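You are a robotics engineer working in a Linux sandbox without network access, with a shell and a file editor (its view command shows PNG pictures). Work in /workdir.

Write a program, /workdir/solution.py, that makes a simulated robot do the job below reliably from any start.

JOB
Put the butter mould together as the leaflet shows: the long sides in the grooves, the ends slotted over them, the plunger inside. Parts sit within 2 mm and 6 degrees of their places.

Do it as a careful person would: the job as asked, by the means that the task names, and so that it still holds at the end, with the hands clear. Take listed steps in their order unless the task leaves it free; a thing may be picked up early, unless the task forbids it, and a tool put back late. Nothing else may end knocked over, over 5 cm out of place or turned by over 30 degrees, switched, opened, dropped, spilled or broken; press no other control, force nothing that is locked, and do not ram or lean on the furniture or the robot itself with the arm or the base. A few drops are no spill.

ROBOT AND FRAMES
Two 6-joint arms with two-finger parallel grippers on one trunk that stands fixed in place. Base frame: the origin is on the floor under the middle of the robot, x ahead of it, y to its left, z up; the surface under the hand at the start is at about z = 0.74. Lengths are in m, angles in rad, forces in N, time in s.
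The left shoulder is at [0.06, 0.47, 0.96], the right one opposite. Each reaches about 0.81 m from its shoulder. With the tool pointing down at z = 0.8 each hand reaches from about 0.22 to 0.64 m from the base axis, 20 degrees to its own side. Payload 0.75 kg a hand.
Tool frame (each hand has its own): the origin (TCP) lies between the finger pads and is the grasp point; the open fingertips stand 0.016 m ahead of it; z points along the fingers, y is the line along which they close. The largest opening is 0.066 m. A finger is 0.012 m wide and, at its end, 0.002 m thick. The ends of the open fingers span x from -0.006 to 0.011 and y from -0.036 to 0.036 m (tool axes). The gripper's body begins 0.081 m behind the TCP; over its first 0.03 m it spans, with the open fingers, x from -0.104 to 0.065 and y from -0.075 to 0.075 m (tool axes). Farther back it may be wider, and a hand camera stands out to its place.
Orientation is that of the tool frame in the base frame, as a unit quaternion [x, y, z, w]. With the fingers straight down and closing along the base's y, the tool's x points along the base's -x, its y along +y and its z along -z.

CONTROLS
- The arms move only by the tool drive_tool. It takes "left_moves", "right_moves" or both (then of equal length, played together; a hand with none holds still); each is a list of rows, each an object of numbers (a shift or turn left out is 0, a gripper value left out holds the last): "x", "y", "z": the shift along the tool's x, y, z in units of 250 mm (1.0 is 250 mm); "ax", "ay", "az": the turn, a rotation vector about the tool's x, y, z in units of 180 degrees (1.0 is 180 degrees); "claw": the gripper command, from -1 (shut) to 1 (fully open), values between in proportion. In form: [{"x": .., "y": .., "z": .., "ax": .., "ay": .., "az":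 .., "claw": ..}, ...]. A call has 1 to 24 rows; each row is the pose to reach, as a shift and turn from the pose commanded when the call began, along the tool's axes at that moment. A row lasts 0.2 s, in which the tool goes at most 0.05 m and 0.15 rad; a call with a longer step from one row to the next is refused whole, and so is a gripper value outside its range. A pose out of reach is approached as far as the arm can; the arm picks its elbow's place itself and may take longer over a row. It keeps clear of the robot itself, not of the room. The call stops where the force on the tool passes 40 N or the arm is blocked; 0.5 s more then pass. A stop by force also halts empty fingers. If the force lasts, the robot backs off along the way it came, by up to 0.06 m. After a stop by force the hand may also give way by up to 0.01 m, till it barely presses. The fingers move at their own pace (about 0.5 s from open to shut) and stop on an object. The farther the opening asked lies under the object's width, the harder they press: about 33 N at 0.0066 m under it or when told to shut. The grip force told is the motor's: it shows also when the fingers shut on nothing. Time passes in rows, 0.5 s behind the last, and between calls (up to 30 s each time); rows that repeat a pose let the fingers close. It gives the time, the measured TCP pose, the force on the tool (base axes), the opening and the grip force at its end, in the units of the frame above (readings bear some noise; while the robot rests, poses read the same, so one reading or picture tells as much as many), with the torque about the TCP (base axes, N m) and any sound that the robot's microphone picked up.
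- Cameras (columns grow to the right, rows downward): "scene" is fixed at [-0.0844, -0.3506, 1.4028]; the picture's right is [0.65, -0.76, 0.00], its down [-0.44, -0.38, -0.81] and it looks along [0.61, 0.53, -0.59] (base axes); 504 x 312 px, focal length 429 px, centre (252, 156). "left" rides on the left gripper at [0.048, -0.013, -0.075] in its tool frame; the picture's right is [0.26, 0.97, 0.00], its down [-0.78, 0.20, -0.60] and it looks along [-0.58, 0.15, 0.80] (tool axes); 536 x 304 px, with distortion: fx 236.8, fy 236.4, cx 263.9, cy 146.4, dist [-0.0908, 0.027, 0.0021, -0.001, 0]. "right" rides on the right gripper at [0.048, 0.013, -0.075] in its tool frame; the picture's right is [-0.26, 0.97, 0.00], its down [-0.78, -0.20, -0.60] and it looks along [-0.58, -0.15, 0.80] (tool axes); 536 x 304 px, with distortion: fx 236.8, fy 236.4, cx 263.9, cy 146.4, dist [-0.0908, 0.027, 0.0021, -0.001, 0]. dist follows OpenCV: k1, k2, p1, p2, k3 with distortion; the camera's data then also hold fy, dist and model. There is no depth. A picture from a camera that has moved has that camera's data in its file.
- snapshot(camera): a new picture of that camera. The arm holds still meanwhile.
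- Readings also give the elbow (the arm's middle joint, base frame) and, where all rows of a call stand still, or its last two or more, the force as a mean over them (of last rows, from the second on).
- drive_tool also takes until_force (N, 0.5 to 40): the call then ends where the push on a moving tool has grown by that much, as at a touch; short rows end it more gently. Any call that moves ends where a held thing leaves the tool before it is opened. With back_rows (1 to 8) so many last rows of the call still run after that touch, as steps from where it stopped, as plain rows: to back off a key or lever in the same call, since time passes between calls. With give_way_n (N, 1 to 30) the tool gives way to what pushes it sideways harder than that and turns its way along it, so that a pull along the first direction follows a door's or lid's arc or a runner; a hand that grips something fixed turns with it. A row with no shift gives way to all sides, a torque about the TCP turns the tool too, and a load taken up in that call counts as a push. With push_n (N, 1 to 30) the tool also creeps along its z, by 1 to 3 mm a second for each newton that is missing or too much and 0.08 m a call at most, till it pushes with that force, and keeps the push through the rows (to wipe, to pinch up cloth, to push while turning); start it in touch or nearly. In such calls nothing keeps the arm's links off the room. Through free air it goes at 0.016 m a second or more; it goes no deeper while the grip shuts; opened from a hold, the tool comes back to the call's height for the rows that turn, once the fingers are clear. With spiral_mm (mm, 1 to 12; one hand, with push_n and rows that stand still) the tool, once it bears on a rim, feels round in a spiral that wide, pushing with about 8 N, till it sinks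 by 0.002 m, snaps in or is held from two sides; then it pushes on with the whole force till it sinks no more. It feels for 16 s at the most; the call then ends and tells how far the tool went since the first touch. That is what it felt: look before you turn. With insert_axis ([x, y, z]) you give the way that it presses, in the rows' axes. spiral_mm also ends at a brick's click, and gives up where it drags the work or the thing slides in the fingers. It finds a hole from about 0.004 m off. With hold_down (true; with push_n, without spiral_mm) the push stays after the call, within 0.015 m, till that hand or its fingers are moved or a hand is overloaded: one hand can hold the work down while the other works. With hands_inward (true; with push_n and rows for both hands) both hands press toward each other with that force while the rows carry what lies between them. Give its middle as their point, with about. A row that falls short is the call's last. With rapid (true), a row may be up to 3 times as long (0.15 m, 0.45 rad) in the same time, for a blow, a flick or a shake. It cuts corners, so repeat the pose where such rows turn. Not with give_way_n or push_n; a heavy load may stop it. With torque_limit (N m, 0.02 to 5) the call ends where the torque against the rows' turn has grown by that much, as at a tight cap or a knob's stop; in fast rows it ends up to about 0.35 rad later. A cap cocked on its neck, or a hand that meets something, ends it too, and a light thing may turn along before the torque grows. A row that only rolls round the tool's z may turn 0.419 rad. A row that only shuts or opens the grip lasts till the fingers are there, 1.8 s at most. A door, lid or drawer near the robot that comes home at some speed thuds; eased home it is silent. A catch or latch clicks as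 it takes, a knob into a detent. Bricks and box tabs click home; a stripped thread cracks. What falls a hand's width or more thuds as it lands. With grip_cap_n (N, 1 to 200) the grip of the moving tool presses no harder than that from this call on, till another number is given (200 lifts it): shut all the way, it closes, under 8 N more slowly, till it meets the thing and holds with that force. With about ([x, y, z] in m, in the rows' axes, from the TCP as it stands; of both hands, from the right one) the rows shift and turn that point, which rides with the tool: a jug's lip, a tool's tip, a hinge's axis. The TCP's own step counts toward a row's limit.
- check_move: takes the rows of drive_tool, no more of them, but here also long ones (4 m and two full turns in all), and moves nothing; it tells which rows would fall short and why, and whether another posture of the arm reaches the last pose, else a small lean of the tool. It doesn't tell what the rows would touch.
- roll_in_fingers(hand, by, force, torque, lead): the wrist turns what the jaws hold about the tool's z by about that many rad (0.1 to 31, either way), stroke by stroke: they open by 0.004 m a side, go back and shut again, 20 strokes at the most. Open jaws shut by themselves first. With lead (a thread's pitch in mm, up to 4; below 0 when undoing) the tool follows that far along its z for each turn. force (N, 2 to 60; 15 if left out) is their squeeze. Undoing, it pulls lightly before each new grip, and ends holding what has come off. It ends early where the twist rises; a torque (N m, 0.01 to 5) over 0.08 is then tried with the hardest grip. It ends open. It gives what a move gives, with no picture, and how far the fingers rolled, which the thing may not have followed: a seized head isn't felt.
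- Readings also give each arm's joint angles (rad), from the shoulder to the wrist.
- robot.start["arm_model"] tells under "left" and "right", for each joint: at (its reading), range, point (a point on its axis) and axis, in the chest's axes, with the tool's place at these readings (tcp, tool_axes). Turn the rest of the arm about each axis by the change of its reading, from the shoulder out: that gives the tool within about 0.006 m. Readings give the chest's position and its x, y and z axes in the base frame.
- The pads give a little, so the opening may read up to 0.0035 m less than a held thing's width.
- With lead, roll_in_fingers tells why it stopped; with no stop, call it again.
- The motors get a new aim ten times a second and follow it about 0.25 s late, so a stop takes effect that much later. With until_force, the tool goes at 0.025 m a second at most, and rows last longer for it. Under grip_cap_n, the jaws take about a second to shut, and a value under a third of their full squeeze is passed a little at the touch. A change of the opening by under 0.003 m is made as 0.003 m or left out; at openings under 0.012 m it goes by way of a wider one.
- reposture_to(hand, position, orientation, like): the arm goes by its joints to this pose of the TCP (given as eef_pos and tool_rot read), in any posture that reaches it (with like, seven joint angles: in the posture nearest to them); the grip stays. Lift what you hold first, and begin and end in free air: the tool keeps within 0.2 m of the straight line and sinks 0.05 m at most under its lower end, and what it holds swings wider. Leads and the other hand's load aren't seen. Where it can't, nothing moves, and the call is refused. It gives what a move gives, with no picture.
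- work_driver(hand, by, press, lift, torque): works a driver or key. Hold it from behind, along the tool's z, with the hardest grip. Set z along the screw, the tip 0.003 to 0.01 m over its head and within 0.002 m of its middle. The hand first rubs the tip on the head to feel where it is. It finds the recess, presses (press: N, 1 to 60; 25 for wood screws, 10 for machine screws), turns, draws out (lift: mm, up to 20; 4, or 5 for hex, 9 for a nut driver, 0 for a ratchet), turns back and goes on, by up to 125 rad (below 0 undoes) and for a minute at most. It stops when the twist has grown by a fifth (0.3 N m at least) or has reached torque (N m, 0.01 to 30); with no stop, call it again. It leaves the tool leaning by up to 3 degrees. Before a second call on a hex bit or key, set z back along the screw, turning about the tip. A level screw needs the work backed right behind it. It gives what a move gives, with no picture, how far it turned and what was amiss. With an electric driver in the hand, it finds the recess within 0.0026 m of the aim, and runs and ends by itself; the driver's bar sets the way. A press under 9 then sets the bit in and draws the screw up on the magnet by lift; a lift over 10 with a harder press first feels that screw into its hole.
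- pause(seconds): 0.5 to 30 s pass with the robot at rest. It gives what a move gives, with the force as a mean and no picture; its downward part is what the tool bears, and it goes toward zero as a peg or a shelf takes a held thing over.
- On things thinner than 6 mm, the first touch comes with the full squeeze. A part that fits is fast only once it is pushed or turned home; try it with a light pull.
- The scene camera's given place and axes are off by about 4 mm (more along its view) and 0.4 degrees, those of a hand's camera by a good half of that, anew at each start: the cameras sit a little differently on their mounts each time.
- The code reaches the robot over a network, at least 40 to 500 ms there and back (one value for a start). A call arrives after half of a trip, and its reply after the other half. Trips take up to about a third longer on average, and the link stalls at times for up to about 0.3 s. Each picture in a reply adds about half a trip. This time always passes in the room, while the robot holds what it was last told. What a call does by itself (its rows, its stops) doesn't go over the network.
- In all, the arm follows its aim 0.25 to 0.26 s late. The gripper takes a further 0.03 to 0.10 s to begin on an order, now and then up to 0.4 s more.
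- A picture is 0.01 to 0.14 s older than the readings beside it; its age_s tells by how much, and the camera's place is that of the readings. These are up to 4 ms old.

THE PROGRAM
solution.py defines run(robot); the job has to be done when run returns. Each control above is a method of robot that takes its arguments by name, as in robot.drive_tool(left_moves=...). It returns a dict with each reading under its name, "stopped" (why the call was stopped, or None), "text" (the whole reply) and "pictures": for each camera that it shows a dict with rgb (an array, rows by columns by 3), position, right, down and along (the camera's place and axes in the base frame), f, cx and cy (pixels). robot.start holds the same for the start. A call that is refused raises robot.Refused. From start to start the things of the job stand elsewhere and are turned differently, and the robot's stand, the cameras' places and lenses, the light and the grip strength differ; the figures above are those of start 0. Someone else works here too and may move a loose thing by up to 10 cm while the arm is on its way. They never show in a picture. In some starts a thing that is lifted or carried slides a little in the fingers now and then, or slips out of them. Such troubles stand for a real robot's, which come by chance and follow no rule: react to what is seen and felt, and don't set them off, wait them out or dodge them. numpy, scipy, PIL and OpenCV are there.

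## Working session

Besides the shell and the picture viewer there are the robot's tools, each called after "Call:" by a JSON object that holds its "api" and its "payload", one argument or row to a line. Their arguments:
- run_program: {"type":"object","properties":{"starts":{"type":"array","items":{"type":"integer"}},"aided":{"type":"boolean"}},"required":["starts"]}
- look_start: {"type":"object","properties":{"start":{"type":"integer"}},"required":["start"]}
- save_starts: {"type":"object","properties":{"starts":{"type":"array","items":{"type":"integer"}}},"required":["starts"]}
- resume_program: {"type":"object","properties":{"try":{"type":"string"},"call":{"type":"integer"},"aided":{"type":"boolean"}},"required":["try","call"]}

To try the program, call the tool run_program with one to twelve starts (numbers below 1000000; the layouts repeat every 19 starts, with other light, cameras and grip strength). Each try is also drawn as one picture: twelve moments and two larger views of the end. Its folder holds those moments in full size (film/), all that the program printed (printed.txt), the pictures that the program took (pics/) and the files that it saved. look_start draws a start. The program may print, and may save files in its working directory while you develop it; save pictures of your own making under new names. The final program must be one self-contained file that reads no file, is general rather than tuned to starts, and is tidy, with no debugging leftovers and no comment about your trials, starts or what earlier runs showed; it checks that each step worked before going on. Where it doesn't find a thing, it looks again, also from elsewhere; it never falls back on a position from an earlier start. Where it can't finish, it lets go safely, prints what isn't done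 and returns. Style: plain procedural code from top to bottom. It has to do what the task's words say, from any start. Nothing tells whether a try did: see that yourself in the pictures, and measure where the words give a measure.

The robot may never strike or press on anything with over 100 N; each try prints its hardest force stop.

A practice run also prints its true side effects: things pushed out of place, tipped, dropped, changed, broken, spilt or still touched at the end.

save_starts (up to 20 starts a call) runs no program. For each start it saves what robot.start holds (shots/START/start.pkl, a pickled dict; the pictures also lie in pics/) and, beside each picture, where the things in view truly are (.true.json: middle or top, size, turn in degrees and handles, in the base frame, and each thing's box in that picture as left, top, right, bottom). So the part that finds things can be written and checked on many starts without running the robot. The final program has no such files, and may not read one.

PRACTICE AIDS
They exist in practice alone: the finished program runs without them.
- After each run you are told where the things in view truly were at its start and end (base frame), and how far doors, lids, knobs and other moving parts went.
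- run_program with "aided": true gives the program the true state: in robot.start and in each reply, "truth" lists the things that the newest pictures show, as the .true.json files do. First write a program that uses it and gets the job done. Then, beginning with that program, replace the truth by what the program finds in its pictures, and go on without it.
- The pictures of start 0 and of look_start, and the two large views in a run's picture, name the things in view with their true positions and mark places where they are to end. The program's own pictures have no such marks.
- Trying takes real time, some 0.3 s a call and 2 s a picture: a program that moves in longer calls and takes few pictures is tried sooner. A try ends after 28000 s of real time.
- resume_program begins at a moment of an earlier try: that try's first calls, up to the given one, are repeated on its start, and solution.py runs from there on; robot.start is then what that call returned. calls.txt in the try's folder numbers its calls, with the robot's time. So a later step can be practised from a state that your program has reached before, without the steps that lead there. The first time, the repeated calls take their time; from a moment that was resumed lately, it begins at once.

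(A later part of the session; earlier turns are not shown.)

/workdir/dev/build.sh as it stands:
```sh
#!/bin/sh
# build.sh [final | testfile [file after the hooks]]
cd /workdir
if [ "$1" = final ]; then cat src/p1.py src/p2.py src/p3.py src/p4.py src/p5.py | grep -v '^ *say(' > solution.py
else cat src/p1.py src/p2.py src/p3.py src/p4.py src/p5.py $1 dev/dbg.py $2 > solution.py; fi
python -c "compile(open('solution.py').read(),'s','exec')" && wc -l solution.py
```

View /workdir/runs/059_start230/film.png

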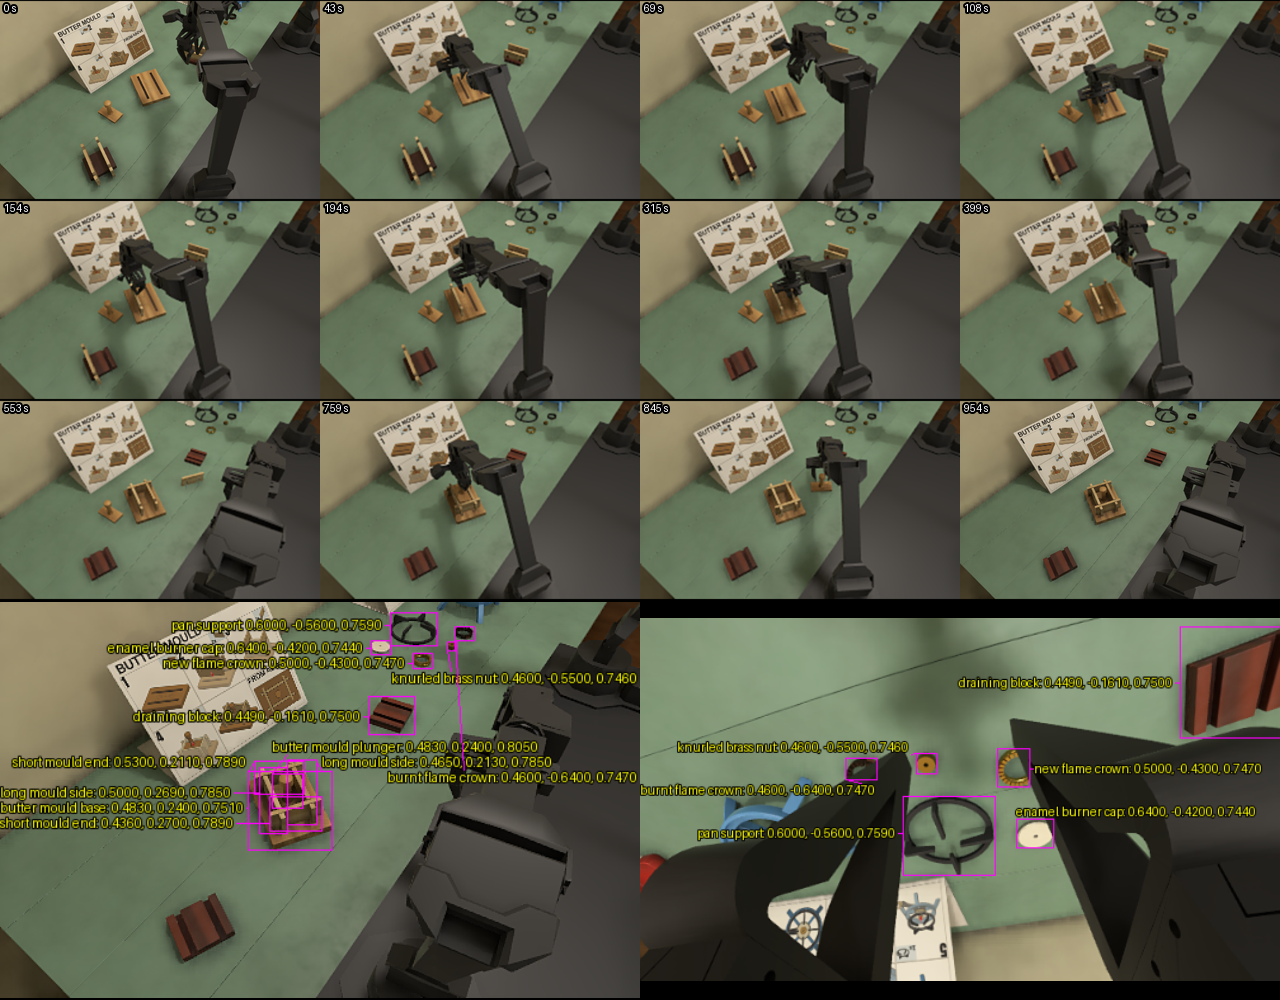

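```bash
cd /workdir && dev/build.sh final && python dev/style.py && cp solution.py dev/final_060.py && sed -n 1,420p solution.py
```

```text
2006 solution.py
unused ['run'] dups []
undefined set()
"""Puts the butter mould together: long sides, ends, plunger.

The parts are found by colour and then measured by fitting their edges in the hand cameras' pictures. The same
measurements calibrate the arms. The left hand does all the fitting; what it can't reach is brought to it first.
Poses are 4x4 matrices in the robot's base frame. A part's frame has its origin in the middle of its underside,
x along its length and z up.
"""
from itertools import combinations, product

import cv2
import numpy as np
from numpy.linalg import inv, norm
from scipy.spatial import cKDTree
from scipy.spatial.transform import Rotation

MM = 0.001
DEG = np.pi / 180
TABLE_Z = 0.74


# ---------------------------------------------------------------- poses

def shift(x=0.0, y=0.0, z=0.0):
    pose = np.eye(4)
    pose[:3, 3] = x, y, z
    return pose


def turn(axis, angle):
    i, j = {"x": (1, 2), "y": (2, 0), "z": (0, 1)}[axis]
    pose = np.eye(4)
    pose[i, i] = pose[j, j] = np.cos(angle)
    pose[j, i] = np.sin(angle)
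    pose[i, j] = -pose[j, i]
    return pose


def from_vector(vector):
    """The pose of a shift and a rotation vector."""
    pose = shift(*vector[:3])
    pose[:3, :3] = Rotation.from_rotvec(vector[3:]).as_matrix()
    return pose


def to_vector(pose):
    return np.r_[pose[:3, 3], Rotation.from_matrix(pose[:3, :3]).as_rotvec()]


def carry(pose, points):
    return points @ pose[:3, :3].T + pose[:3, 3]


def on_table(x, y, yaw):
    return shift(x, y, TABLE_Z) @ turn("z", yaw)


def yaw_of(pose):
    return np.arctan2(pose[1, 0], pose[0, 0])


def wrap(angle, period=2 * np.pi):
    return (angle + period / 2) % period - period / 2


def apart(a, b):
    """Distance and angle between two poses."""
    vector = to_vector(inv(a) @ b)
    return norm(vector[:3]), norm(vector[3:])


def spread_of(*deviations):
    return np.diag(np.square(np.hstack(deviations)))


HALF_TURN = turn("z", np.pi)
ACROSS = turn("z", np.pi / 2)
POINT_DOWN = turn("x", np.pi)


# ---------------------------------------------------------------- shapes of the things

TABLE, WOOD, BLOCK, GROOVE = range(4)
THICK = 10 * MM
BASE_TOP = 22 * MM
GROOVE_Y, GROOVE_WIDTH, GROOVE_LENGTH, GROOVE_DEPTH = 33.1 * MM, 11.1 * MM, 152.5 * MM, 7 * MM
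NOTCH_X = 55 * MM
LONG_LENGTH, LONG_HEIGHT = 149.6 * MM, 60 * MM
END_LENGTH, END_HEIGHT = 112 * MM, 52.6 * MM
PLUNGER_LENGTH, PLUNGER_WIDTH, PLATE, STEM, KNOB = 99 * MM, 55 * MM, 11 * MM, 18 * MM, 29 * MM
RACK_Y, RACK_FLOOR = 28 * MM, 8 * MM


def box(x0, x1, y0, y1, z0, z1):
    return np.array([[x0, y0, z0], [x1, y1, z1]])


def corners(block):
    return np.array([[x, y, z] for x in block[:, 0] for y in block[:, 1] for z in block[:, 2]])


def box_edges(block):
    points = corners(block)
    return [(points[i], points[i + step]) for step in (1, 2, 4) for i in range(8) if not i & step]


def make_shape(edges, boxes, stuff):
    """A shape is points along its edges, for fitting, and boxes of some stuff, for what hides what."""
    points, tangents = [], []
    for a, b in edges:
        count = int(norm(b - a) / (MM if abs(norm(b - a) - THICK) < 1.05 * MM else 2 * MM))
        points += [a + (b - a) * i / count for i in range(1, count)]
        tangents += [(b - a) / norm(b - a)] * max(count - 1, 0)
    return {"points": np.array(points), "tangents": np.array(tangents), "boxes": np.array(boxes),
            "stuff": np.array(stuff)}


def join(*parts):
    """One shape out of (shape, pose) pairs that stand square to each other."""
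    return {"points": np.vstack([carry(pose, shape["points"]) for shape, pose in parts]),
            "tangents": np.vstack([shape["tangents"] @ pose[:3, :3].T for shape, pose in parts]),
            "boxes": np.vstack([np.sort(carry(pose, shape["boxes"]), axis=1) for shape, pose in parts]),
            "stuff": np.concatenate([shape["stuff"] for shape, _ in parts])}


def middle_of(shape):
    return (shape["boxes"][:, 0].min(0) + shape["boxes"][:, 1].max(0)) / 2


def heights(shape, pose):
    return carry(pose, np.vstack([corners(block) for block in shape["boxes"]]))[:, 2]


def resting(shape, turned, height=0.0):
    """The shape's pose when it is turned like this, with its middle over the origin and its foot at the height."""
    return shift(*-carry(turned, middle_of(shape))[:2], height - heights(shape, turned).min()) @ turned


def board_shape(length, height, notch_x, notches_up):
    """A board on its edge, with two chamfered notches."""
    half, gap, lead, floor, neck = length / 2, 5.55 * MM, 7.2 * MM, height - 26.8 * MM, height - 3 * MM
    outline = [(-half, 0), (half, 0), (half, height)]
    for x in (notch_x, -notch_x):
        outline += [(x + lead, height), (x + gap, neck), (x + gap, floor), (x - gap, floor), (x - gap, neck),
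                    (x - lead, height)]
    outline = np.array(outline + [(-half, height)])
    faces = [np.insert(outline, 1, y, axis=1) for y in (-THICK / 2, THICK / 2)]
    edges = [pair for face in faces for pair in zip(face, np.roll(face, 1, axis=0))] + list(zip(*faces))
    spans = [(-half, half, floor)]
    for side, top in ((gap, neck), (lead, height)):
        spans += [(-half, -notch_x - side, top), (side - notch_x, notch_x - side, top), (notch_x + side, half, top)]
    boxes = [box(x0, x1, -THICK / 2, THICK / 2, 0, top) for x0, x1, top in spans]
    shape = make_shape(edges, boxes, [WOOD] * len(boxes))
    return shape if notches_up else join((shape, shift(z=height) @ turn("x", np.pi)))


def base_shape(open_grooves):
    slab = box(-94.3 * MM, 94.3 * MM, -66.8 * MM, 66.8 * MM, 0, BASE_TOP)
    grooves = [box(-GROOVE_LENGTH / 2, GROOVE_LENGTH / 2, y - GROOVE_WIDTH / 2, y + GROOVE_WIDTH / 2,
                   BASE_TOP - MM, BASE_TOP + 0.02 * MM) for y in open_grooves]
    rims = [(a, b) for groove in grooves for a, b in box_edges(groove) if min(a[2], b[2]) > BASE_TOP]
    return make_shape(box_edges(slab) + rims, [slab] + grooves, [WOOD] + [GROOVE] * len(grooves))


def plunger_shape():
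    plate = box(-PLUNGER_LENGTH / 2, PLUNGER_LENGTH / 2, -PLUNGER_WIDTH / 2, PLUNGER_WIDTH / 2, 0, PLATE)
    boxes = [plate]
    for radius, z0, z1 in ((STEM / 2, PLATE, 67 * MM), (KNOB / 2, 67 * MM, 85 * MM)):
        for a, b in ((0.97, 0.35), (0.73, 0.73), (0.35, 0.97)):
            boxes.append(box(-a * radius, a * radius, -b * radius, b * radius, z0, z1))
    return make_shape(box_edges(plate), boxes, [WOOD] * len(boxes))


def block_shape():
    slab = box(-45 * MM, 45 * MM, -50 * MM, 50 * MM, 0, 20 * MM)
    return make_shape(box_edges(slab), [slab], [BLOCK])


SHAPES = {"long": board_shape(LONG_LENGTH, LONG_HEIGHT, NOTCH_X, True),
          "end": board_shape(END_LENGTH, END_HEIGHT, 33.5 * MM, False),
          "plunger": plunger_shape(),
          "block": block_shape()}

# The plunger's knob, a short cylinder with a domed top, as points on its surface.
KNOB_PROFILE = [(15, 66)] + [(15 * np.cos(angle), 79 + 8.5 * np.sin(angle)) for angle in np.arange(0, 80, 10) * DEG]
KNOB_POINTS = MM * np.array([(radius * np.cos(angle), radius * np.sin(angle), z)
                             for radius, z in KNOB_PROFILE for angle in np.arange(0, 360, 7.5) * DEG])

# One finger as convex hulls in the tool frame, y counted outward from its pad.
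FINGER = [MM * np.array(hull) for hull in (
    [(8.3, 0.2, 16.6), (-1.9, 0.1, 15.7), (6, 2, 16), (-5.8, 2.5, 15.9), (-25.2, 6.6, -48.9), (16.4, 23, -28.5),
     (2.8, 25.8, -24.8), (11.2, 1.3, -22.6)],
    [(17.3, 3.8, -43.8), (25, 6, -45), (27, 7, -52), (-5.6, 7.3, -45.9), (14, 25, -33), (18.1, 25, -34.2),
     (26.9, 25.8, -46.6), (27.2, 26, -52.4), (-13.5, 24.8, -38.4)],
    [(27, 7, -52), (27.7, 25.6, -53.3), (10.4, 3.2, -73.8), (12.5, 29.2, -65.3), (-24.6, 6.3, -50.5),
     (-7.3, 1.5, -71.4)])]
FINGERTIP = 16 * MM
FINGER_POINTS = np.vstack([np.linspace(a, b, 12) for hull in FINGER for a, b in combinations(hull, 2)])
BODY_POINTS = np.vstack([np.linspace(a, b, 25) for a, b in
                         combinations(corners(MM * box(-104, 65, -75, 75, -111, -81)), 2)])


def hand_points(tool, opening):
    fingers = [(FINGER_POINTS + [0, opening / 2, 0]) * [1, side, 1] for side in (1, -1)]
    return carry(tool, np.vstack(fingers + [BODY_POINTS]))


def inside(points, bodies):
    """Which of the points lie in one of the (shape, pose) bodies."""
    hit = np.zeros(len(points), bool)
    for shape, pose in bodies:
        local = carry(inv(pose), points)[:, None]
        hit |= ((local > shape["boxes"][:, 0] - MM) & (local < shape["boxes"][:, 1] + MM)).all(2).any(1)
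    return hit


def collides(points, bodies):
    return points[:, 2].min() < TABLE_Z - 2 * MM or inside(points, bodies).any()


# ---------------------------------------------------------------- pictures

def camera_pose(picture):
    pose = shift(*picture["position"])
    pose[:3, :3] = Rotation.from_matrix(np.array([picture[k] for k in ("right", "down", "along")]).T).as_matrix()
    return pose


def make_view(picture):
    """The picture without distortion, with its colours sorted into table, wood and draining block."""
    rgb = np.asarray(picture["rgb"], np.float32)
    focal, centre = picture["f"], np.array([picture["cx"], picture["cy"]]) - 0.5
    valid = np.ones(rgb.shape[:2], np.float32)
    if "dist" in picture:
        pad = np.array([32, 16])
        old = np.array([[focal, 0, centre[0]], [0, picture["fy"], centre[1]], [0, 0, 1]])
        centre = centre + pad
        new = np.array([[focal, 0, centre[0]], [0, focal, centre[1]], [0, 0, 1]])
        size = (rgb.shape[1] + 2 * int(pad[0]), rgb.shape[0] + 2 * int(pad[1]))
        maps = cv2.initUndistortRectifyMap(old, np.array(picture["dist"], float), None, new, size, cv2.CV_32FC1)
        rgb = np.clip(cv2.remap(rgb, *maps, cv2.INTER_CUBIC, borderMode=cv2.BORDER_REPLICATE), 0, 255)
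        valid = cv2.remap(valid, *maps, cv2.INTER_NEAREST)
    smooth = cv2.GaussianBlur(rgb, (0, 0), 0.8) + 4
    red, green, blue = smooth.transpose(2, 0, 1)
    greenish = (green ** 2 > 1.25 * red * blue) & (green > 0.92 * red) & (green > 50)
    table = np.median(smooth[greenish], axis=0) if greenish.sum() > 300 else np.array([112.0, 126.0, 98.0])
    level = np.log(smooth / table).astype(np.float32)
    light, warm, yellow = level.mean(2), level[..., 0] - level[..., 1], level[..., 1] - level[..., 2]
    block = (warm > 0.38) & (warm - 0.6 * yellow > 0.42) & (light < -0.25)
    soft = np.log((cv2.GaussianBlur(rgb, (0, 0), 0.6) + 20) / (table + 16))
    return {"focal": focal, "centre": centre, "valid": valid > 0, "light": light,
            "table": (abs(warm) < 0.11) & (yellow > -0.13) & (light > -1.0),
            "wood": (warm > 0.2) & (yellow > 0.03) & (light > -1.3) & ~block,
            "block": block,
            "linear": ((cv2.GaussianBlur(rgb, (0, 0), 0.5) / table) ** 2.2).astype(np.float32),
            "tones": np.dstack([soft.mean(2), 2.5 * (soft[..., 0] - soft[..., 1]),
                                soft[..., 1] - soft[..., 2]]).astype(np.float32)}


def project(view, points):
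    return view["focal"] * points[..., :2] / np.maximum(points[..., 2:], 4 * MM) + view["centre"]


def rays_of(view, pixels):
    return np.c_[(pixels - view["centre"]) / view["focal"], np.ones(len(pixels))]


def grow(mask, pixels):
    kernel = cv2.getStructuringElement(cv2.MORPH_ELLIPSE, (2 * pixels + 1,) * 2)
    return cv2.dilate(mask.astype(np.uint8), kernel) > 0


def fill_hull(canvas, pixels, value):
    hull = cv2.convexHull(np.round(np.clip(pixels, -4000, 4000) * 8).astype(np.int32))
    cv2.fillConvexPoly(canvas, hull, int(value), shift=3)


def draw_fingers(view, tool, opening, hulls=FINGER):
    """Where the fingers are in the picture; tool is in the camera's frame."""
    canvas = np.zeros(view["valid"].shape, np.uint8)
    for hull in hulls:
        for side in (1, -1):
            fill_hull(canvas, project(view, carry(tool, (hull + [0, opening / 2, 0]) * [1, side, 1])), 1)
    return canvas > 0


def hide_fingers(view, tool, opening, margin=4):
    plain = (view["wood"] & (view["light"] > -0.9)) | (view["table"] & (view["light"] > -0.5))
    fingers = grow(draw_fingers(view, tool, opening), margin) & ~plain
    view["valid"] = view["valid"] & ~grow(cv2.morphologyEx(fingers.astype(np.uint8), cv2.MORPH_OPEN, None), 1)


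def find_camera_offset(view, mount, opening):
    """How far the camera sits off its given place, across its view, from where the fingertips show."""
    dark = cv2.GaussianBlur(np.clip((-0.75 - view["light"]) * 4, -1, 1), (0, 0), 0.7)
    tips = np.arange(dark.shape[0])[:, None] < 0.62 * dark.shape[0]
    near = grow(draw_fingers(view, inv(mount), opening, FINGER[:1]), 25) & tips & view["valid"]

    def misfit(offset):
        mask = draw_fingers(view, inv(mount @ shift(*offset)), opening, FINGER[:2])
        rim = near & grow(~mask, 7)
        return 3 * (norm(offset) / MM) ** 2 + dark[rim & grow(mask, 7) & ~mask].sum() - dark[rim & mask].sum()

    best = np.zeros(2)
    for step, count in ((MM, 6), (0.25 * MM, 3)):
        best = min((best + step * (np.array(cell) - count) for cell in np.ndindex((2 * count + 1,) * 2)), key=misfit)
    return best


def draw_shape(view, shape, pose):
    """The shape's stuff in each pixel; pose is in the camera's frame."""
    canvas = np.zeros(view["valid"].shape, np.uint8)
    for i in np.argsort(shape["stuff"] != BLOCK, kind="stable"):
        points = carry(pose, corners(shape["boxes"][i]))
        if points[:, 2].min() > 10 * MM:
            fill_hull(canvas, project(view, points), shape["stuff"][i])
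    return canvas


def knob_outline(view, pose):
    """The plunger as a shape whose only edge is its knob's outline in this view."""
    pixels = project(view, carry(pose, KNOB_POINTS)).astype(np.float32)
    ring = KNOB_POINTS[cv2.convexHull(pixels, returnPoints=False)[:, 0]]
    tangents = np.roll(ring, -1, axis=0) - np.roll(ring, 1, axis=0)
    return {"points": ring, "tangents": tangents / norm(tangents, axis=1, keepdims=True),
            "boxes": SHAPES["plunger"]["boxes"][:1], "stuff": np.array([WOOD])}


def with_knob(view, shape, pose):
    """The plunger's shape with its knob's outline added: a plate that lies on its edge tells too little alone."""
    knob = knob_outline(view, pose)
    return dict(shape, **{key: np.vstack([shape[key], knob[key]]) for key in ("points", "tangents")})


def cast(rays, bodies):
    """Depth, stuff and face of what each ray of the camera meets first among the (shape, pose) bodies."""
    depth, stuff, face = np.full(len(rays), 9.0), np.full(len(rays), TABLE), np.zeros(len(rays), int)
    rows = np.arange(len(rays))
    for number, (shape, pose) in enumerate(bodies):
        way = rays @ pose[:3, :3]
        way[abs(way) < 1e-9] = 1e-9
        steps = (shape["boxes"] - inv(pose)[:3, 3])[:, :, None] / way
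        enter, leave = np.minimum(steps[:, 0], steps[:, 1]), np.maximum(steps[:, 0], steps[:, 1]).min(2)
        reach = enter.max(2)
        reach[(reach > leave) | (reach < 0)] = 9.0
        first = reach.argmin(0)
        closer = reach[first, rows] < depth
        depth[closer] = reach[first, rows][closer]
        stuff[closer] = shape["stuff"][first][closer]
        face[closer] = 1 + 3 * number + enter[first, rows].argmax(1)[closer]
    return depth, stuff, face


# ---------------------------------------------------------------- fitting a shape's edges

# How light, warmth and yellowness change across an edge from one stuff to another.
TONES = {TABLE: np.array([0, 0, 0]), WOOD: np.array([0, 1, 0.2]), BLOCK: np.array([-0.8, 1.1, 0]),
         GROOVE: np.array([-1.2, 0.7, -0.2])}


def edge_normals(view, points, tangents):
    along = project(view, points + 0.1 * MM * tangents) - project(view, points)
    length = norm(along, axis=1)
    return along[:, ::-1] * [1, -1] / (length[:, None] + 1e-12), length * 20


def visible_edges(view, shape, pose, others):
    """The edge points that show, the change of tone expected across each (0 if unknown) and their weights."""
    points = carry(pose, shape["points"])
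    pixels = project(view, points)
    height, width = view["valid"].shape
    chosen = np.flatnonzero((points[:, 2] > 0.02) & (pixels > 1).all(1) & (pixels < [width - 2, height - 2]).all(1))
    column, row = np.round(pixels[chosen]).astype(int).T
    chosen = chosen[~grow(~view["valid"], 2)[row, column]]
    bodies = [(shape, pose)] + others
    chosen = chosen[cast(rays_of(view, pixels[chosen]), bodies)[0] > points[chosen, 2] - 0.7 * MM]
    normals, spacing = edge_normals(view, points[chosen], shape["tangents"][chosen] @ pose[:3, :3].T)
    beside = [cast(rays_of(view, pixels[chosen] + step * normals), bodies) for step in (-3, -0.4, 0.4, 3)]
    stuff, face = np.array([hit[1] for hit in beside]), np.array([hit[2] for hit in beside])
    tones = np.array([TONES[k] for k in range(4)])
    change = tones[stuff[2]] - tones[stuff[1]]
    change /= norm(change, axis=1, keepdims=True) + 1e-9
    outline = stuff[1] != stuff[2]
    crowded = (stuff[0] != stuff[1]) | (stuff[2] != stuff[3])
    creased = (face[0] != face[1]) | (face[2] != face[3])
    weights = np.minimum(spacing / 3, 1) * np.where(outline, 1, 0.5)
    weights *= np.select([crowded | (creased & ~outline), creased], [0.15, 0.35], 1)
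    weights *= np.where((stuff[1] == WOOD) | (stuff[2] == WOOD), 1, 0.4)
    return chosen, change, weights


def match_edges(view, pixels, normals, change, reach):
    """How far along its normal each edge point finds an edge in the picture, and how clear that edge is."""
    steps = np.arange(-reach - 3.5, reach + 3.6, 0.5)
    line = pixels[:, None] + steps[:, None] * normals[:, None]
    sideways = normals[:, None, ::-1] * [1, -1]

    def profile(image):
        spots = [(line + k * sideways).astype(np.float32) for k in (-1, 0, 1)]
        return sum(cv2.remap(image, s[..., 0], s[..., 1], cv2.INTER_LINEAR, borderMode=cv2.BORDER_REPLICATE)
                   for s in spots) / 3

    tones = profile(view["tones"])
    slope = np.roll(tones, -2, 1) - np.roll(tones, 2, 1)
    signed = (slope * change[:, None]).sum(2)
    strength = np.where(change.any(1)[:, None], signed, norm(slope, axis=2))
    strength[profile((~view["valid"]).astype(np.float32)) > 0] = 0
    peaks = (strength >= np.roll(strength, 1, 1)) & (strength > np.roll(strength, -1, 1)) & (abs(steps) <= reach)
    merit = peaks * np.clip(strength, 0, 0.35) * np.exp(-0.5 * (steps / (0.7 * reach)) ** 2)
    rows, best = np.arange(len(pixels)), np.clip(merit.argmax(1), 7, len(steps) - 8)
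    # The place itself comes from linear light, in which blur doesn't shift an edge.
    window = best[:, None] + np.arange(-4, 5)
    colours = profile(view["linear"])[rows[:, None], window]
    rise = np.maximum((np.diff(colours, axis=1) * (colours[:, -1:] - colours[:, :1])).sum(2), 0) + 1e-12
    offset = (rise * (steps[window[:, 1:]] - 0.25)).sum(1) / rise.sum(1)
    return offset, np.clip((strength[rows, best] - 0.04) / 0.1, 0, 1) * (merit.max(1) > 0)


def fit_edges(view, shape, guess, spread, others, reaches=(10, 10, 7, 5, 4, 3, 2.5), start=None):
    """Fits the shape's pose in the camera's frame. spread is the guess's covariance, in the shape's own axes.
    In the result, "match" is the share of edges that agree; in "even" short edges count as much as long ones."""
```

Call:
{"api": "run_program", "payload": {
  "starts": [400,401,402,403,404,405,406,407,408,409,410,414],
  "aided": false
}}

```text
start 400: the program ran to its end; ended at 673 s after 332 calls; force stops 0; side effects: none; picture: runs/060_start400/film.png
truly, at the start (base frame, m): butter mould base middle [0.553, 0.09, 0.751], turned 127.0 degrees; long mould side middle [0.51, 0.559, 0.778], turned 2.0 degrees; short mould end middle [0.601, -0.206, 0.774], turned -30.0 degrees; long mould side middle [0.512, 0.503, 0.778], turned 2.0 degrees; short mould end middle [0.573, -0.254, 0.774], turned -30.0 degrees; butter mould plunger middle [0.637, 0.357, 0.783], turned 32.0 degrees; draining block middle [0.587, -0.23, 0.75], turned -120.0 degrees; new flame crown middle [0.55, -0.48, 0.747], turned -90.0 degrees
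truly, at the end (base frame, m): butter mould base middle [0.455, 0.168, 0.751], turned 127.0 degrees; long mould side middle [0.429, 0.147, 0.785], turned -53.0 degrees; short mould end middle [0.421, 0.211, 0.789], turned -143.0 degrees; long mould side middle [0.481, 0.187, 0.785], turned -53.0 degrees; short mould end middle [0.488, 0.123, 0.789], turned -143.0 degrees; butter mould plunger middle [0.455, 0.167, 0.805], turned 127.0 degrees; new flame crown middle [0.55, -0.48, 0.747], turned -90.0 degrees; burnt flame crown middle [0.51, -0.69, 0.747], turned -90.0 degrees; draining block middle [0.586, -0.232, 0.75], turned -120.0 degrees; pan support middle [0.65, -0.61, 0.759], turned -90.0 degrees; enamel burner cap middle [0.69, -0.47, 0.744], turned -90.0 degrees
The mould is together.

start 401: the program ran to its end; ended at 627 s after 365 calls; force stops 0; side effects: none; picture: runs/060_start401/film.png
truly, at the start (base frame, m): butter mould base middle [0.522, 0.15, 0.751], turned 148.0 degrees; long mould side middle [0.453, 0.587, 0.778], turned -23.0 degrees; short mould end middle [0.446, -0.133, 0.774], turned 9.0 degrees; long mould side middle [0.431, 0.536, 0.778], turned -23.0 degrees; short mould end middle [0.454, -0.189, 0.774], turned 9.0 degrees; butter mould plunger middle [0.568, 0.37, 0.783], turned -179.0 degrees; draining block middle [0.45, -0.161, 0.75], turned -81.0 degrees; new flame crown middle [0.5, -0.43, 0.747], turned -90.0 degrees
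truly, at the end (base frame, m): butter mould base middle [0.466, 0.186, 0.751], turned 149.0 degrees; long mould side middle [0.449, 0.158, 0.785], turned -31.0 degrees; short mould end middle [0.418, 0.215, 0.789], turned 59.0 degrees; long mould side middle [0.483, 0.215, 0.785], turned -31.0 degrees; short mould end middle [0.513, 0.158, 0.789], turned 59.0 degrees; butter mould plunger middle [0.465, 0.186, 0.805], turned 149.0 degrees; knurled brass nut middle [0.46, -0.55, 0.746], turned -90.0 degrees; new flame crown middle [0.5, -0.43, 0.747], turned -90.0 degrees; burnt flame crown middle [0.46, -0.64, 0.747], turned -90.0 degrees; pan support middle [0.6, -0.56, 0.759], turned -90.0 degrees; enamel burner cap middle [0.64, -0.42, 0.744], turned -90.0 degrees; draining block middle [0.45, -0.162, 0.75], turned -81.0 degrees
The mould is together.

start 402: the program ran to its end; ended at 703 s after 419 calls; force stops 0; side effects: none; picture: runs/060_start402/film.png
truly, at the start (base frame, m): butter mould base middle [0.459, 0.114, 0.751], turned 48.0 degrees; long mould side middle [0.496, 0.619, 0.778], turned 18.0 degrees; short mould end middle [0.655, -0.172, 0.774], turned -39.0 degrees; long mould side middle [0.514, 0.566, 0.778], turned 18.0 degrees; short mould end middle [0.62, -0.216, 0.774], turned -39.0 degrees; butter mould plunger middle [0.595, 0.422, 0.783], turned -9.0 degrees; burnt flame crown middle [0.46, -0.64, 0.747], turned -90.0 degrees; pan support middle [0.6, -0.56, 0.759], turned -90.0 degrees
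truly, at the end (base frame, m): butter mould base middle [0.456, 0.116, 0.751], turned 47.0 degrees; long mould side middle [0.431, 0.139, 0.785], turned -133.0 degrees; short mould end middle [0.418, 0.076, 0.788], turned 137.0 degrees; long mould side middle [0.48, 0.093, 0.785], turned -133.0 degrees; short mould end middle [0.493, 0.156, 0.788], turned 137.0 degrees; butter mould plunger middle [0.456, 0.116, 0.805], turned -133.0 degrees; draining block middle [0.505, 0.592, 0.75], turned -72.0 degrees
The mould is together.

start 403: the program ran to its end; ended at 579 s after 292 calls; force stops 0; side effects: none; picture: runs/060_start403/film.png
truly, at the start (base frame, m): butter mould base middle [0.506, 0.12, 0.751], turned -179.0 degrees; long mould side middle [0.567, 0.561, 0.778], turned -13.0 degrees; short mould end middle [0.606, -0.138, 0.774], turned -13.0 degrees; long mould side middle [0.555, 0.506, 0.778], turned -13.0 degrees; short mould end middle [0.594, -0.193, 0.774], turned -13.0 degrees; butter mould plunger middle [0.609, 0.353, 0.783], turned -101.0 degrees; draining block middle [0.561, 0.534, 0.75], turned -103.0 degrees; draining block middle [0.6, -0.166, 0.75], turned -103.0 degrees
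truly, at the end (base frame, m): butter mould base middle [0.46, 0.159, 0.751], turned -179.0 degrees; long mould side middle [0.462, 0.126, 0.785], turned 1.0 degrees; short mould end middle [0.406, 0.158, 0.788], turned -89.0 degrees; long mould side middle [0.46, 0.192, 0.785], turned 1.0 degrees; short mould end middle [0.516, 0.161, 0.788], turned -89.0 degrees; butter mould plunger middle [0.461, 0.16, 0.805], turned -179.0 degrees; knurled brass nut middle [0.56, -0.55, 0.746], turned -90.0 degrees; new flame crown middle [0.6, -0.43, 0.747], turned -90.0 degrees; burnt flame crown middle [0.56, -0.64, 0.747], turned -90.0 degrees
The mould is together.

start 404: the program ran to its end; ended at 488 s after 298 calls; force stops 0; side effects: none; picture: runs/060_start404/film.png
truly, at the start (base frame, m): butter mould base middle [0.536, 0.156, 0.751], turned -108.0 degrees; long mould side middle [0.557, 0.538, 0.778], turned 29.0 degrees; short mould end middle [0.603, -0.221, 0.774], turned -13.0 degrees; long mould side middle [0.584, 0.489, 0.778], turned 29.0 degrees; short mould end middle [0.591, -0.276, 0.774], turned -13.0 degrees; butter mould plunger middle [0.535, 0.386, 0.783], turned 3.0 degrees; burnt flame crown middle [0.51, -0.69, 0.747], turned -90.0 degrees; draining block middle [0.571, 0.513, 0.75], turned -61.0 degrees
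truly, at the end (base frame, m): butter mould base middle [0.449, 0.148, 0.751], turned -108.0 degrees; long mould side middle [0.417, 0.159, 0.785], turned -108.0 degrees; short mould end middle [0.432, 0.096, 0.789], turned -18.0 degrees; long mould side middle [0.48, 0.139, 0.785], turned -107.0 degrees; short mould end middle [0.465, 0.202, 0.789], turned -18.0 degrees; butter mould plunger middle [0.448, 0.15, 0.805], turned 73.0 degrees; draining block middle [0.57, 0.514, 0.75], turned -61.0 degrees
Trouble: the base has moved
The mould is together.

start 405: the program ran to its end; ended at 1512 s after 577 calls; force stops 0; side effects: none; picture: runs/060_start405/film.png
truly, at the start (base frame, m): butter mould base middle [0.525, 0.199, 0.751], turned -125.0 degrees; long mould side middle [0.45, 0.672, 0.778], turned -27.0 degrees; short mould end middle [0.459, 0.014, 0.774], turned -7.0 degrees; long mould side middle [0.424, 0.622, 0.778], turned -27.0 degrees; short mould end middle [0.453, -0.041, 0.774], turned -7.0 degrees; butter mould plunger middle [0.483, 0.459, 0.783], turned 157.0 degrees; draining block middle [0.456, -0.013, 0.75], turned -97.0 degrees; leaflet middle [0.79, 0.179, 0.873], turned -84.0 degrees; draining block middle [0.437, 0.647, 0.75], turned -117.0 degrees
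truly, at the end (base frame, m): butter mould base middle [0.52, 0.202, 0.751], turned -124.0 degrees; long mould side middle [0.547, 0.183, 0.785], turned 56.0 degrees; short mould end middle [0.489, 0.156, 0.789], turned -34.0 degrees; long mould side middle [0.492, 0.22, 0.785], turned 56.0 degrees; short mould end middle [0.55, 0.247, 0.788], turned 146.0 degrees; butter mould plunger middle [0.52, 0.202, 0.805], turned 56.0 degrees; knurled brass nut middle [0.46, -0.45, 0.746], turned -90.0 degrees; burnt flame crown middle [0.46, -0.54, 0.747], turned -90.0 degrees; new flame crown middle [0.5, -0.33, 0.747], turned -90.0 degrees; pan support middle [0.6, -0.46, 0.759], turned -90.0 degrees; enamel burner cap middle [0.64, -0.32, 0.744], turned -90.0 degrees
Trouble: the left arm was stopped: stopped in row 6 (left hand): the held thing left the tool; the commanded pose is now the measured one
The mould is together.

start 406: the program ran to its end; ended at 285 s after 188 calls; force stops 0; side effects: none; picture: runs/060_start406/film.png
truly, at the start (base frame, m): butter mould base middle [0.492, 0.083, 0.751], turned -16.0 degrees; long mould side middle [0.585, 0.498, 0.778], turned 39.0 degrees; short mould end middle [0.561, -0.131, 0.774], turned -7.0 degrees; long mould side middle [0.62, 0.455, 0.778], turned 39.0 degrees; short mould end middle [0.554, -0.187, 0.774], turned -7.0 degrees; butter mould plunger middle [0.511, 0.23, 0.783], turned -9.0 degrees; draining block middle [0.558, -0.159, 0.75], turned -97.0 degrees; new flame crown middle [0.55, -0.48, 0.747], turned -90.0 degrees
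truly, at the end (base frame, m): butter mould base middle [0.587, 0.091, 0.751], turned -16.0 degrees; long mould side middle [0.585, 0.498, 0.778], turned 39.0 degrees; short mould end middle [0.561, -0.131, 0.774], turned -7.0 degrees; long mould side middle [0.62, 0.455, 0.778], turned 39.0 degrees; short mould end middle [0.554, -0.187, 0.774], turned -7.0 degrees; butter mould plunger middle [0.511, 0.23, 0.783], turned -9.0 degrees; new flame crown middle [0.55, -0.48, 0.747], turned -90.0 degrees; knurled brass nut middle [0.51, -0.6, 0.746], turned -90.0 degrees; burnt flame crown middle [0.51, -0.69, 0.747], turned -90.0 degrees; pan support middle [0.65, -0.61, 0.759], turned -90.0 degrees
Trouble: the base has moved
Trouble: the base can't be brought within reach
Trouble: the base can't be brought within reach
Trouble: the base can't be brought within reach
Trouble: the base can't be brought within reach
Trouble: the base can't be brought within reach
Trouble: the base can't be brought within reach
Trouble: the base can't be brought within reach
Trouble: the base can't be brought within reach
Trouble: the base can't be brought within reach
Trouble: the base can't be brought within reach
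Trouble: the base can't be brought within reach
Trouble: the base can't be brought within reach
Trouble: the base can't be brought within reach
Trouble: the base can't be brought within reach
Trouble: the base can't be brought within reach
Not done. Still to be put in: long, long, end, end, plunger

start 407: the program ran to its end; ended at 472 s after 282 calls; force stops 0; side effects: none; picture: runs/060_start407/film.png
truly, at the start (base frame, m): butter mould base middle [0.484, 0.12, 0.751], turned -153.0 degrees; long mould side middle [0.539, 0.702, 0.778], turned -17.0 degrees; short mould end middle [0.618, -0.075, 0.774], turned -2.0 degrees; long mould side middle [0.522, 0.648, 0.778], turned -17.0 degrees; short mould end middle [0.616, -0.131, 0.774], turned -2.0 degrees; butter mould plunger middle [0.458, 0.489, 0.783], turned 179.0 degrees; draining block middle [0.531, 0.675, 0.75], turned -107.0 degrees; burnt flame crown middle [0.46, -0.54, 0.747], turned -90.0 degrees; knurled brass nut middle [0.46, -0.45, 0.746], turned -90.0 degrees
truly, at the end (base frame, m): butter mould base middle [0.469, 0.131, 0.751], turned -153.0 degrees; long mould side middle [0.484, 0.101, 0.785], turned 27.0 degrees; short mould end middle [0.419, 0.105, 0.788], turned 117.0 degrees; long mould side middle [0.453, 0.16, 0.785], turned 27.0 degrees; short mould end middle [0.518, 0.156, 0.789], turned 117.0 degrees; butter mould plunger middle [0.469, 0.13, 0.805], turned 27.0 degrees; knurled brass nut middle [0.46, -0.45, 0.746], turned -90.0 degrees; burnt flame crown middle [0.46, -0.54, 0.747], turned -90.0 degrees; new flame crown middle [0.5, -0.33, 0.747], turned -90.0 degrees; pan support middle [0.6, -0.46, 0.759], turned -90.0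 degrees; enamel burner cap middle [0.64, -0.32, 0.744], turned -90.0 degrees
The mould is together.

start 408: the program ran to its end; ended at 501 s after 298 calls; force stops 0; side effects: none; picture: runs/060_start408/film.png
truly, at the start (base frame, m): butter mould base middle [0.489, 0.155, 0.751], turned 54.0 degrees; long mould side middle [0.425, 0.592, 0.778], turned 20.0 degrees; short mould end middle [0.537, -0.049, 0.774], turned -24.0 degrees; long mould side middle [0.444, 0.539, 0.778], turned 20.0 degrees; short mould end middle [0.515, -0.101, 0.774], turned -24.0 degrees; butter mould plunger middle [0.519, 0.343, 0.783], turned 169.0 degrees; draining block middle [0.526, -0.075, 0.75], turned -114.0 degrees; new flame crown middle [0.5, -0.33, 0.747], turned -90.0 degrees
truly, at the end (base frame, m): butter mould base middle [0.488, 0.156, 0.751], turned 54.0 degrees; long mould side middle [0.461, 0.175, 0.785], turned -126.0 degrees; short mould end middle [0.455, 0.111, 0.788], turned -36.0 degrees; long mould side middle [0.514, 0.137, 0.785], turned -126.0 degrees; short mould end middle [0.519, 0.201, 0.788], turned 145.0 degrees; butter mould plunger middle [0.487, 0.156, 0.805], turned -126.0 degrees; knurled brass nut middle [0.46, -0.45, 0.746], turned -90.0 degrees; burnt flame crown middle [0.46, -0.54, 0.747], turned -90.0 degrees; new flame crown middle [0.5, -0.33, 0.747], turned -90.0 degrees; pan support middle [0.6, -0.46, 0.759], turned -90.0 degrees; enamel burner cap middle [0.64, -0.32, 0.744], turned -90.0 degrees
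The mould is together.

start 409: the program ran to its end; ended at 492 s after 294 calls; force stops 0; side effects: none; picture: runs/060_start409/film.png
truly, at the start (base frame, m): butter mould base middle [0.496, 0.063, 0.751], turned -146.0 degrees; long mould side middle [0.527, 0.551, 0.778], turned -23.0 degrees; short mould end middle [0.567, -0.191, 0.774], turned 27.0 degrees; long mould side middle [0.505, 0.5, 0.778], turned -23.0 degrees; short mould end middle [0.593, -0.24, 0.774], turned 27.0 degrees; butter mould plunger middle [0.535, 0.374, 0.783], turned -118.0 degrees; draining block middle [0.516, 0.525, 0.75], turned -113.0 degrees; new flame crown middle [0.5, -0.43, 0.747], turned -90.0 degrees; draining block middle [0.58, -0.215, 0.75], turned -63.0 degrees
truly, at the end (base frame, m): butter mould base middle [0.449, 0.107, 0.751], turned -146.0 degrees; long mould side middle [0.467, 0.08, 0.785], turned 34.0 degrees; short mould end middle [0.403, 0.076, 0.788], turned 124.0 degrees; long mould side middle [0.43, 0.134, 0.785], turned 34.0 degrees; short mould end middle [0.494, 0.138, 0.788], turned 124.0 degrees; butter mould plunger middle [0.449, 0.107, 0.805], turned -146.0 degrees; knurled brass nut middle [0.46, -0.55, 0.746], turned -90.0 degrees; new flame crown middle [0.5, -0.43, 0.747], turned -90.0 degrees; draining block middle [0.516, 0.525, 0.75], turned -113.0 degrees; burnt flame crown middle [0.46, -0.64, 0.747], turned -90.0 degrees; pan support middle [0.6, -0.56, 0.759], turned -90.0 degrees; enamel burner cap middle [0.64, -0.42, 0.744], turned -90.0 degrees; draining block middle [0.58, -0.216, 0.75], turned -63.0 degrees
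The mould is together.

start 410: the program ran to its end; ended at 776 s after 411 calls; force stops 0; side effects: none; picture: runs/060_start410/film.png
truly, at the start (base frame, m): butter mould base middle [0.52, 0.123, 0.751], turned -150.0 degrees; long mould side middle [0.534, 0.541, 0.778], turned 15.0 degrees; short mould end middle [0.631, -0.07, 0.774], turned -24.0 degrees; long mould side middle [0.549, 0.487, 0.778], turned 15.0 degrees; short mould end middle [0.608, -0.121, 0.774], turned -24.0 degrees; butter mould plunger middle [0.549, 0.365, 0.783], turned 3.0 degrees; draining block middle [0.62, -0.096, 0.75], turned -114.0 degrees; new flame crown middle [0.5, -0.43, 0.747], turned -90.0 degrees; enamel burner cap middle [0.64, -0.42, 0.744], turned -90.0 degrees
truly, at the end (base frame, m): butter mould base middle [0.481, 0.153, 0.751], turned -149.0 degrees; long mould side middle [0.464, 0.181, 0.785], turned 31.0 degrees; short mould end middle [0.434, 0.124, 0.789], turned 121.0 degrees; long mould side middle [0.497, 0.124, 0.785], turned 31.0 degrees; short mould end middle [0.528, 0.18, 0.788], turned 121.0 degrees; butter mould plunger middle [0.481, 0.153, 0.805], turned 31.0 degrees; knurled brass nut middle [0.46, -0.55, 0.746], turned -90.0 degrees; new flame crown middle [0.5, -0.43, 0.747], turned -90.0 degrees; burnt flame crown middle [0.46, -0.64, 0.747], turned -90.0 degrees; pan support middle [0.6, -0.56, 0.759], turned -90.0 degrees; enamel burner cap middle [0.64, -0.42, 0.744], turned -90.0 degrees
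The mould is together.

start 414: the program ran to its end; ended at 658 s after 341 calls; force stops 0; side effects: none; picture: runs/060_start414/film.png
truly, at the start (base frame, m): butter mould base middle [0.423, 0.073, 0.751], turned -113.0 degrees; long mould side middle [0.706, 0.482, 0.778], turned -38.0 degrees; short mould end middle [0.654, -0.253, 0.774], turned -27.0 degrees; long mould side middle [0.671, 0.438, 0.778], turned -38.0 degrees; short mould end middle [0.629, -0.303, 0.774], turned -27.0 degrees; butter mould plunger middle [0.58, 0.298, 0.783], turned 8.0 degrees; new flame crown middle [0.5, -0.53, 0.747], turned -90.0 degrees; draining block middle [0.641, -0.278, 0.75], turned -117.0 degrees; enamel burner cap middle [0.64, -0.52, 0.744], turned -90.0 degrees; knurled brass nut middle [0.46, -0.65, 0.746], turned -90.0 degrees; pan support middle [0.6, -0.66, 0.759], turned -90.0 degrees
truly, at the end (base frame, m): butter mould base middle [0.425, 0.098, 0.751], turned -114.0 degrees; long mould side middle [0.455, 0.085, 0.785], turned -114.0 degrees; short mould end middle [0.403, 0.048, 0.788], turned 156.0 degrees; long mould side middle [0.395, 0.112, 0.785], turned -114.0 degrees; short mould end middle [0.448, 0.149, 0.788], turned 156.0 degrees; butter mould plunger middle [0.425, 0.1, 0.805], turned 66.0 degrees; draining block middle [0.688, 0.46, 0.75], turned -128.0 degrees
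Trouble: the long 1 can't be put in with this grip
The mould is together.
```

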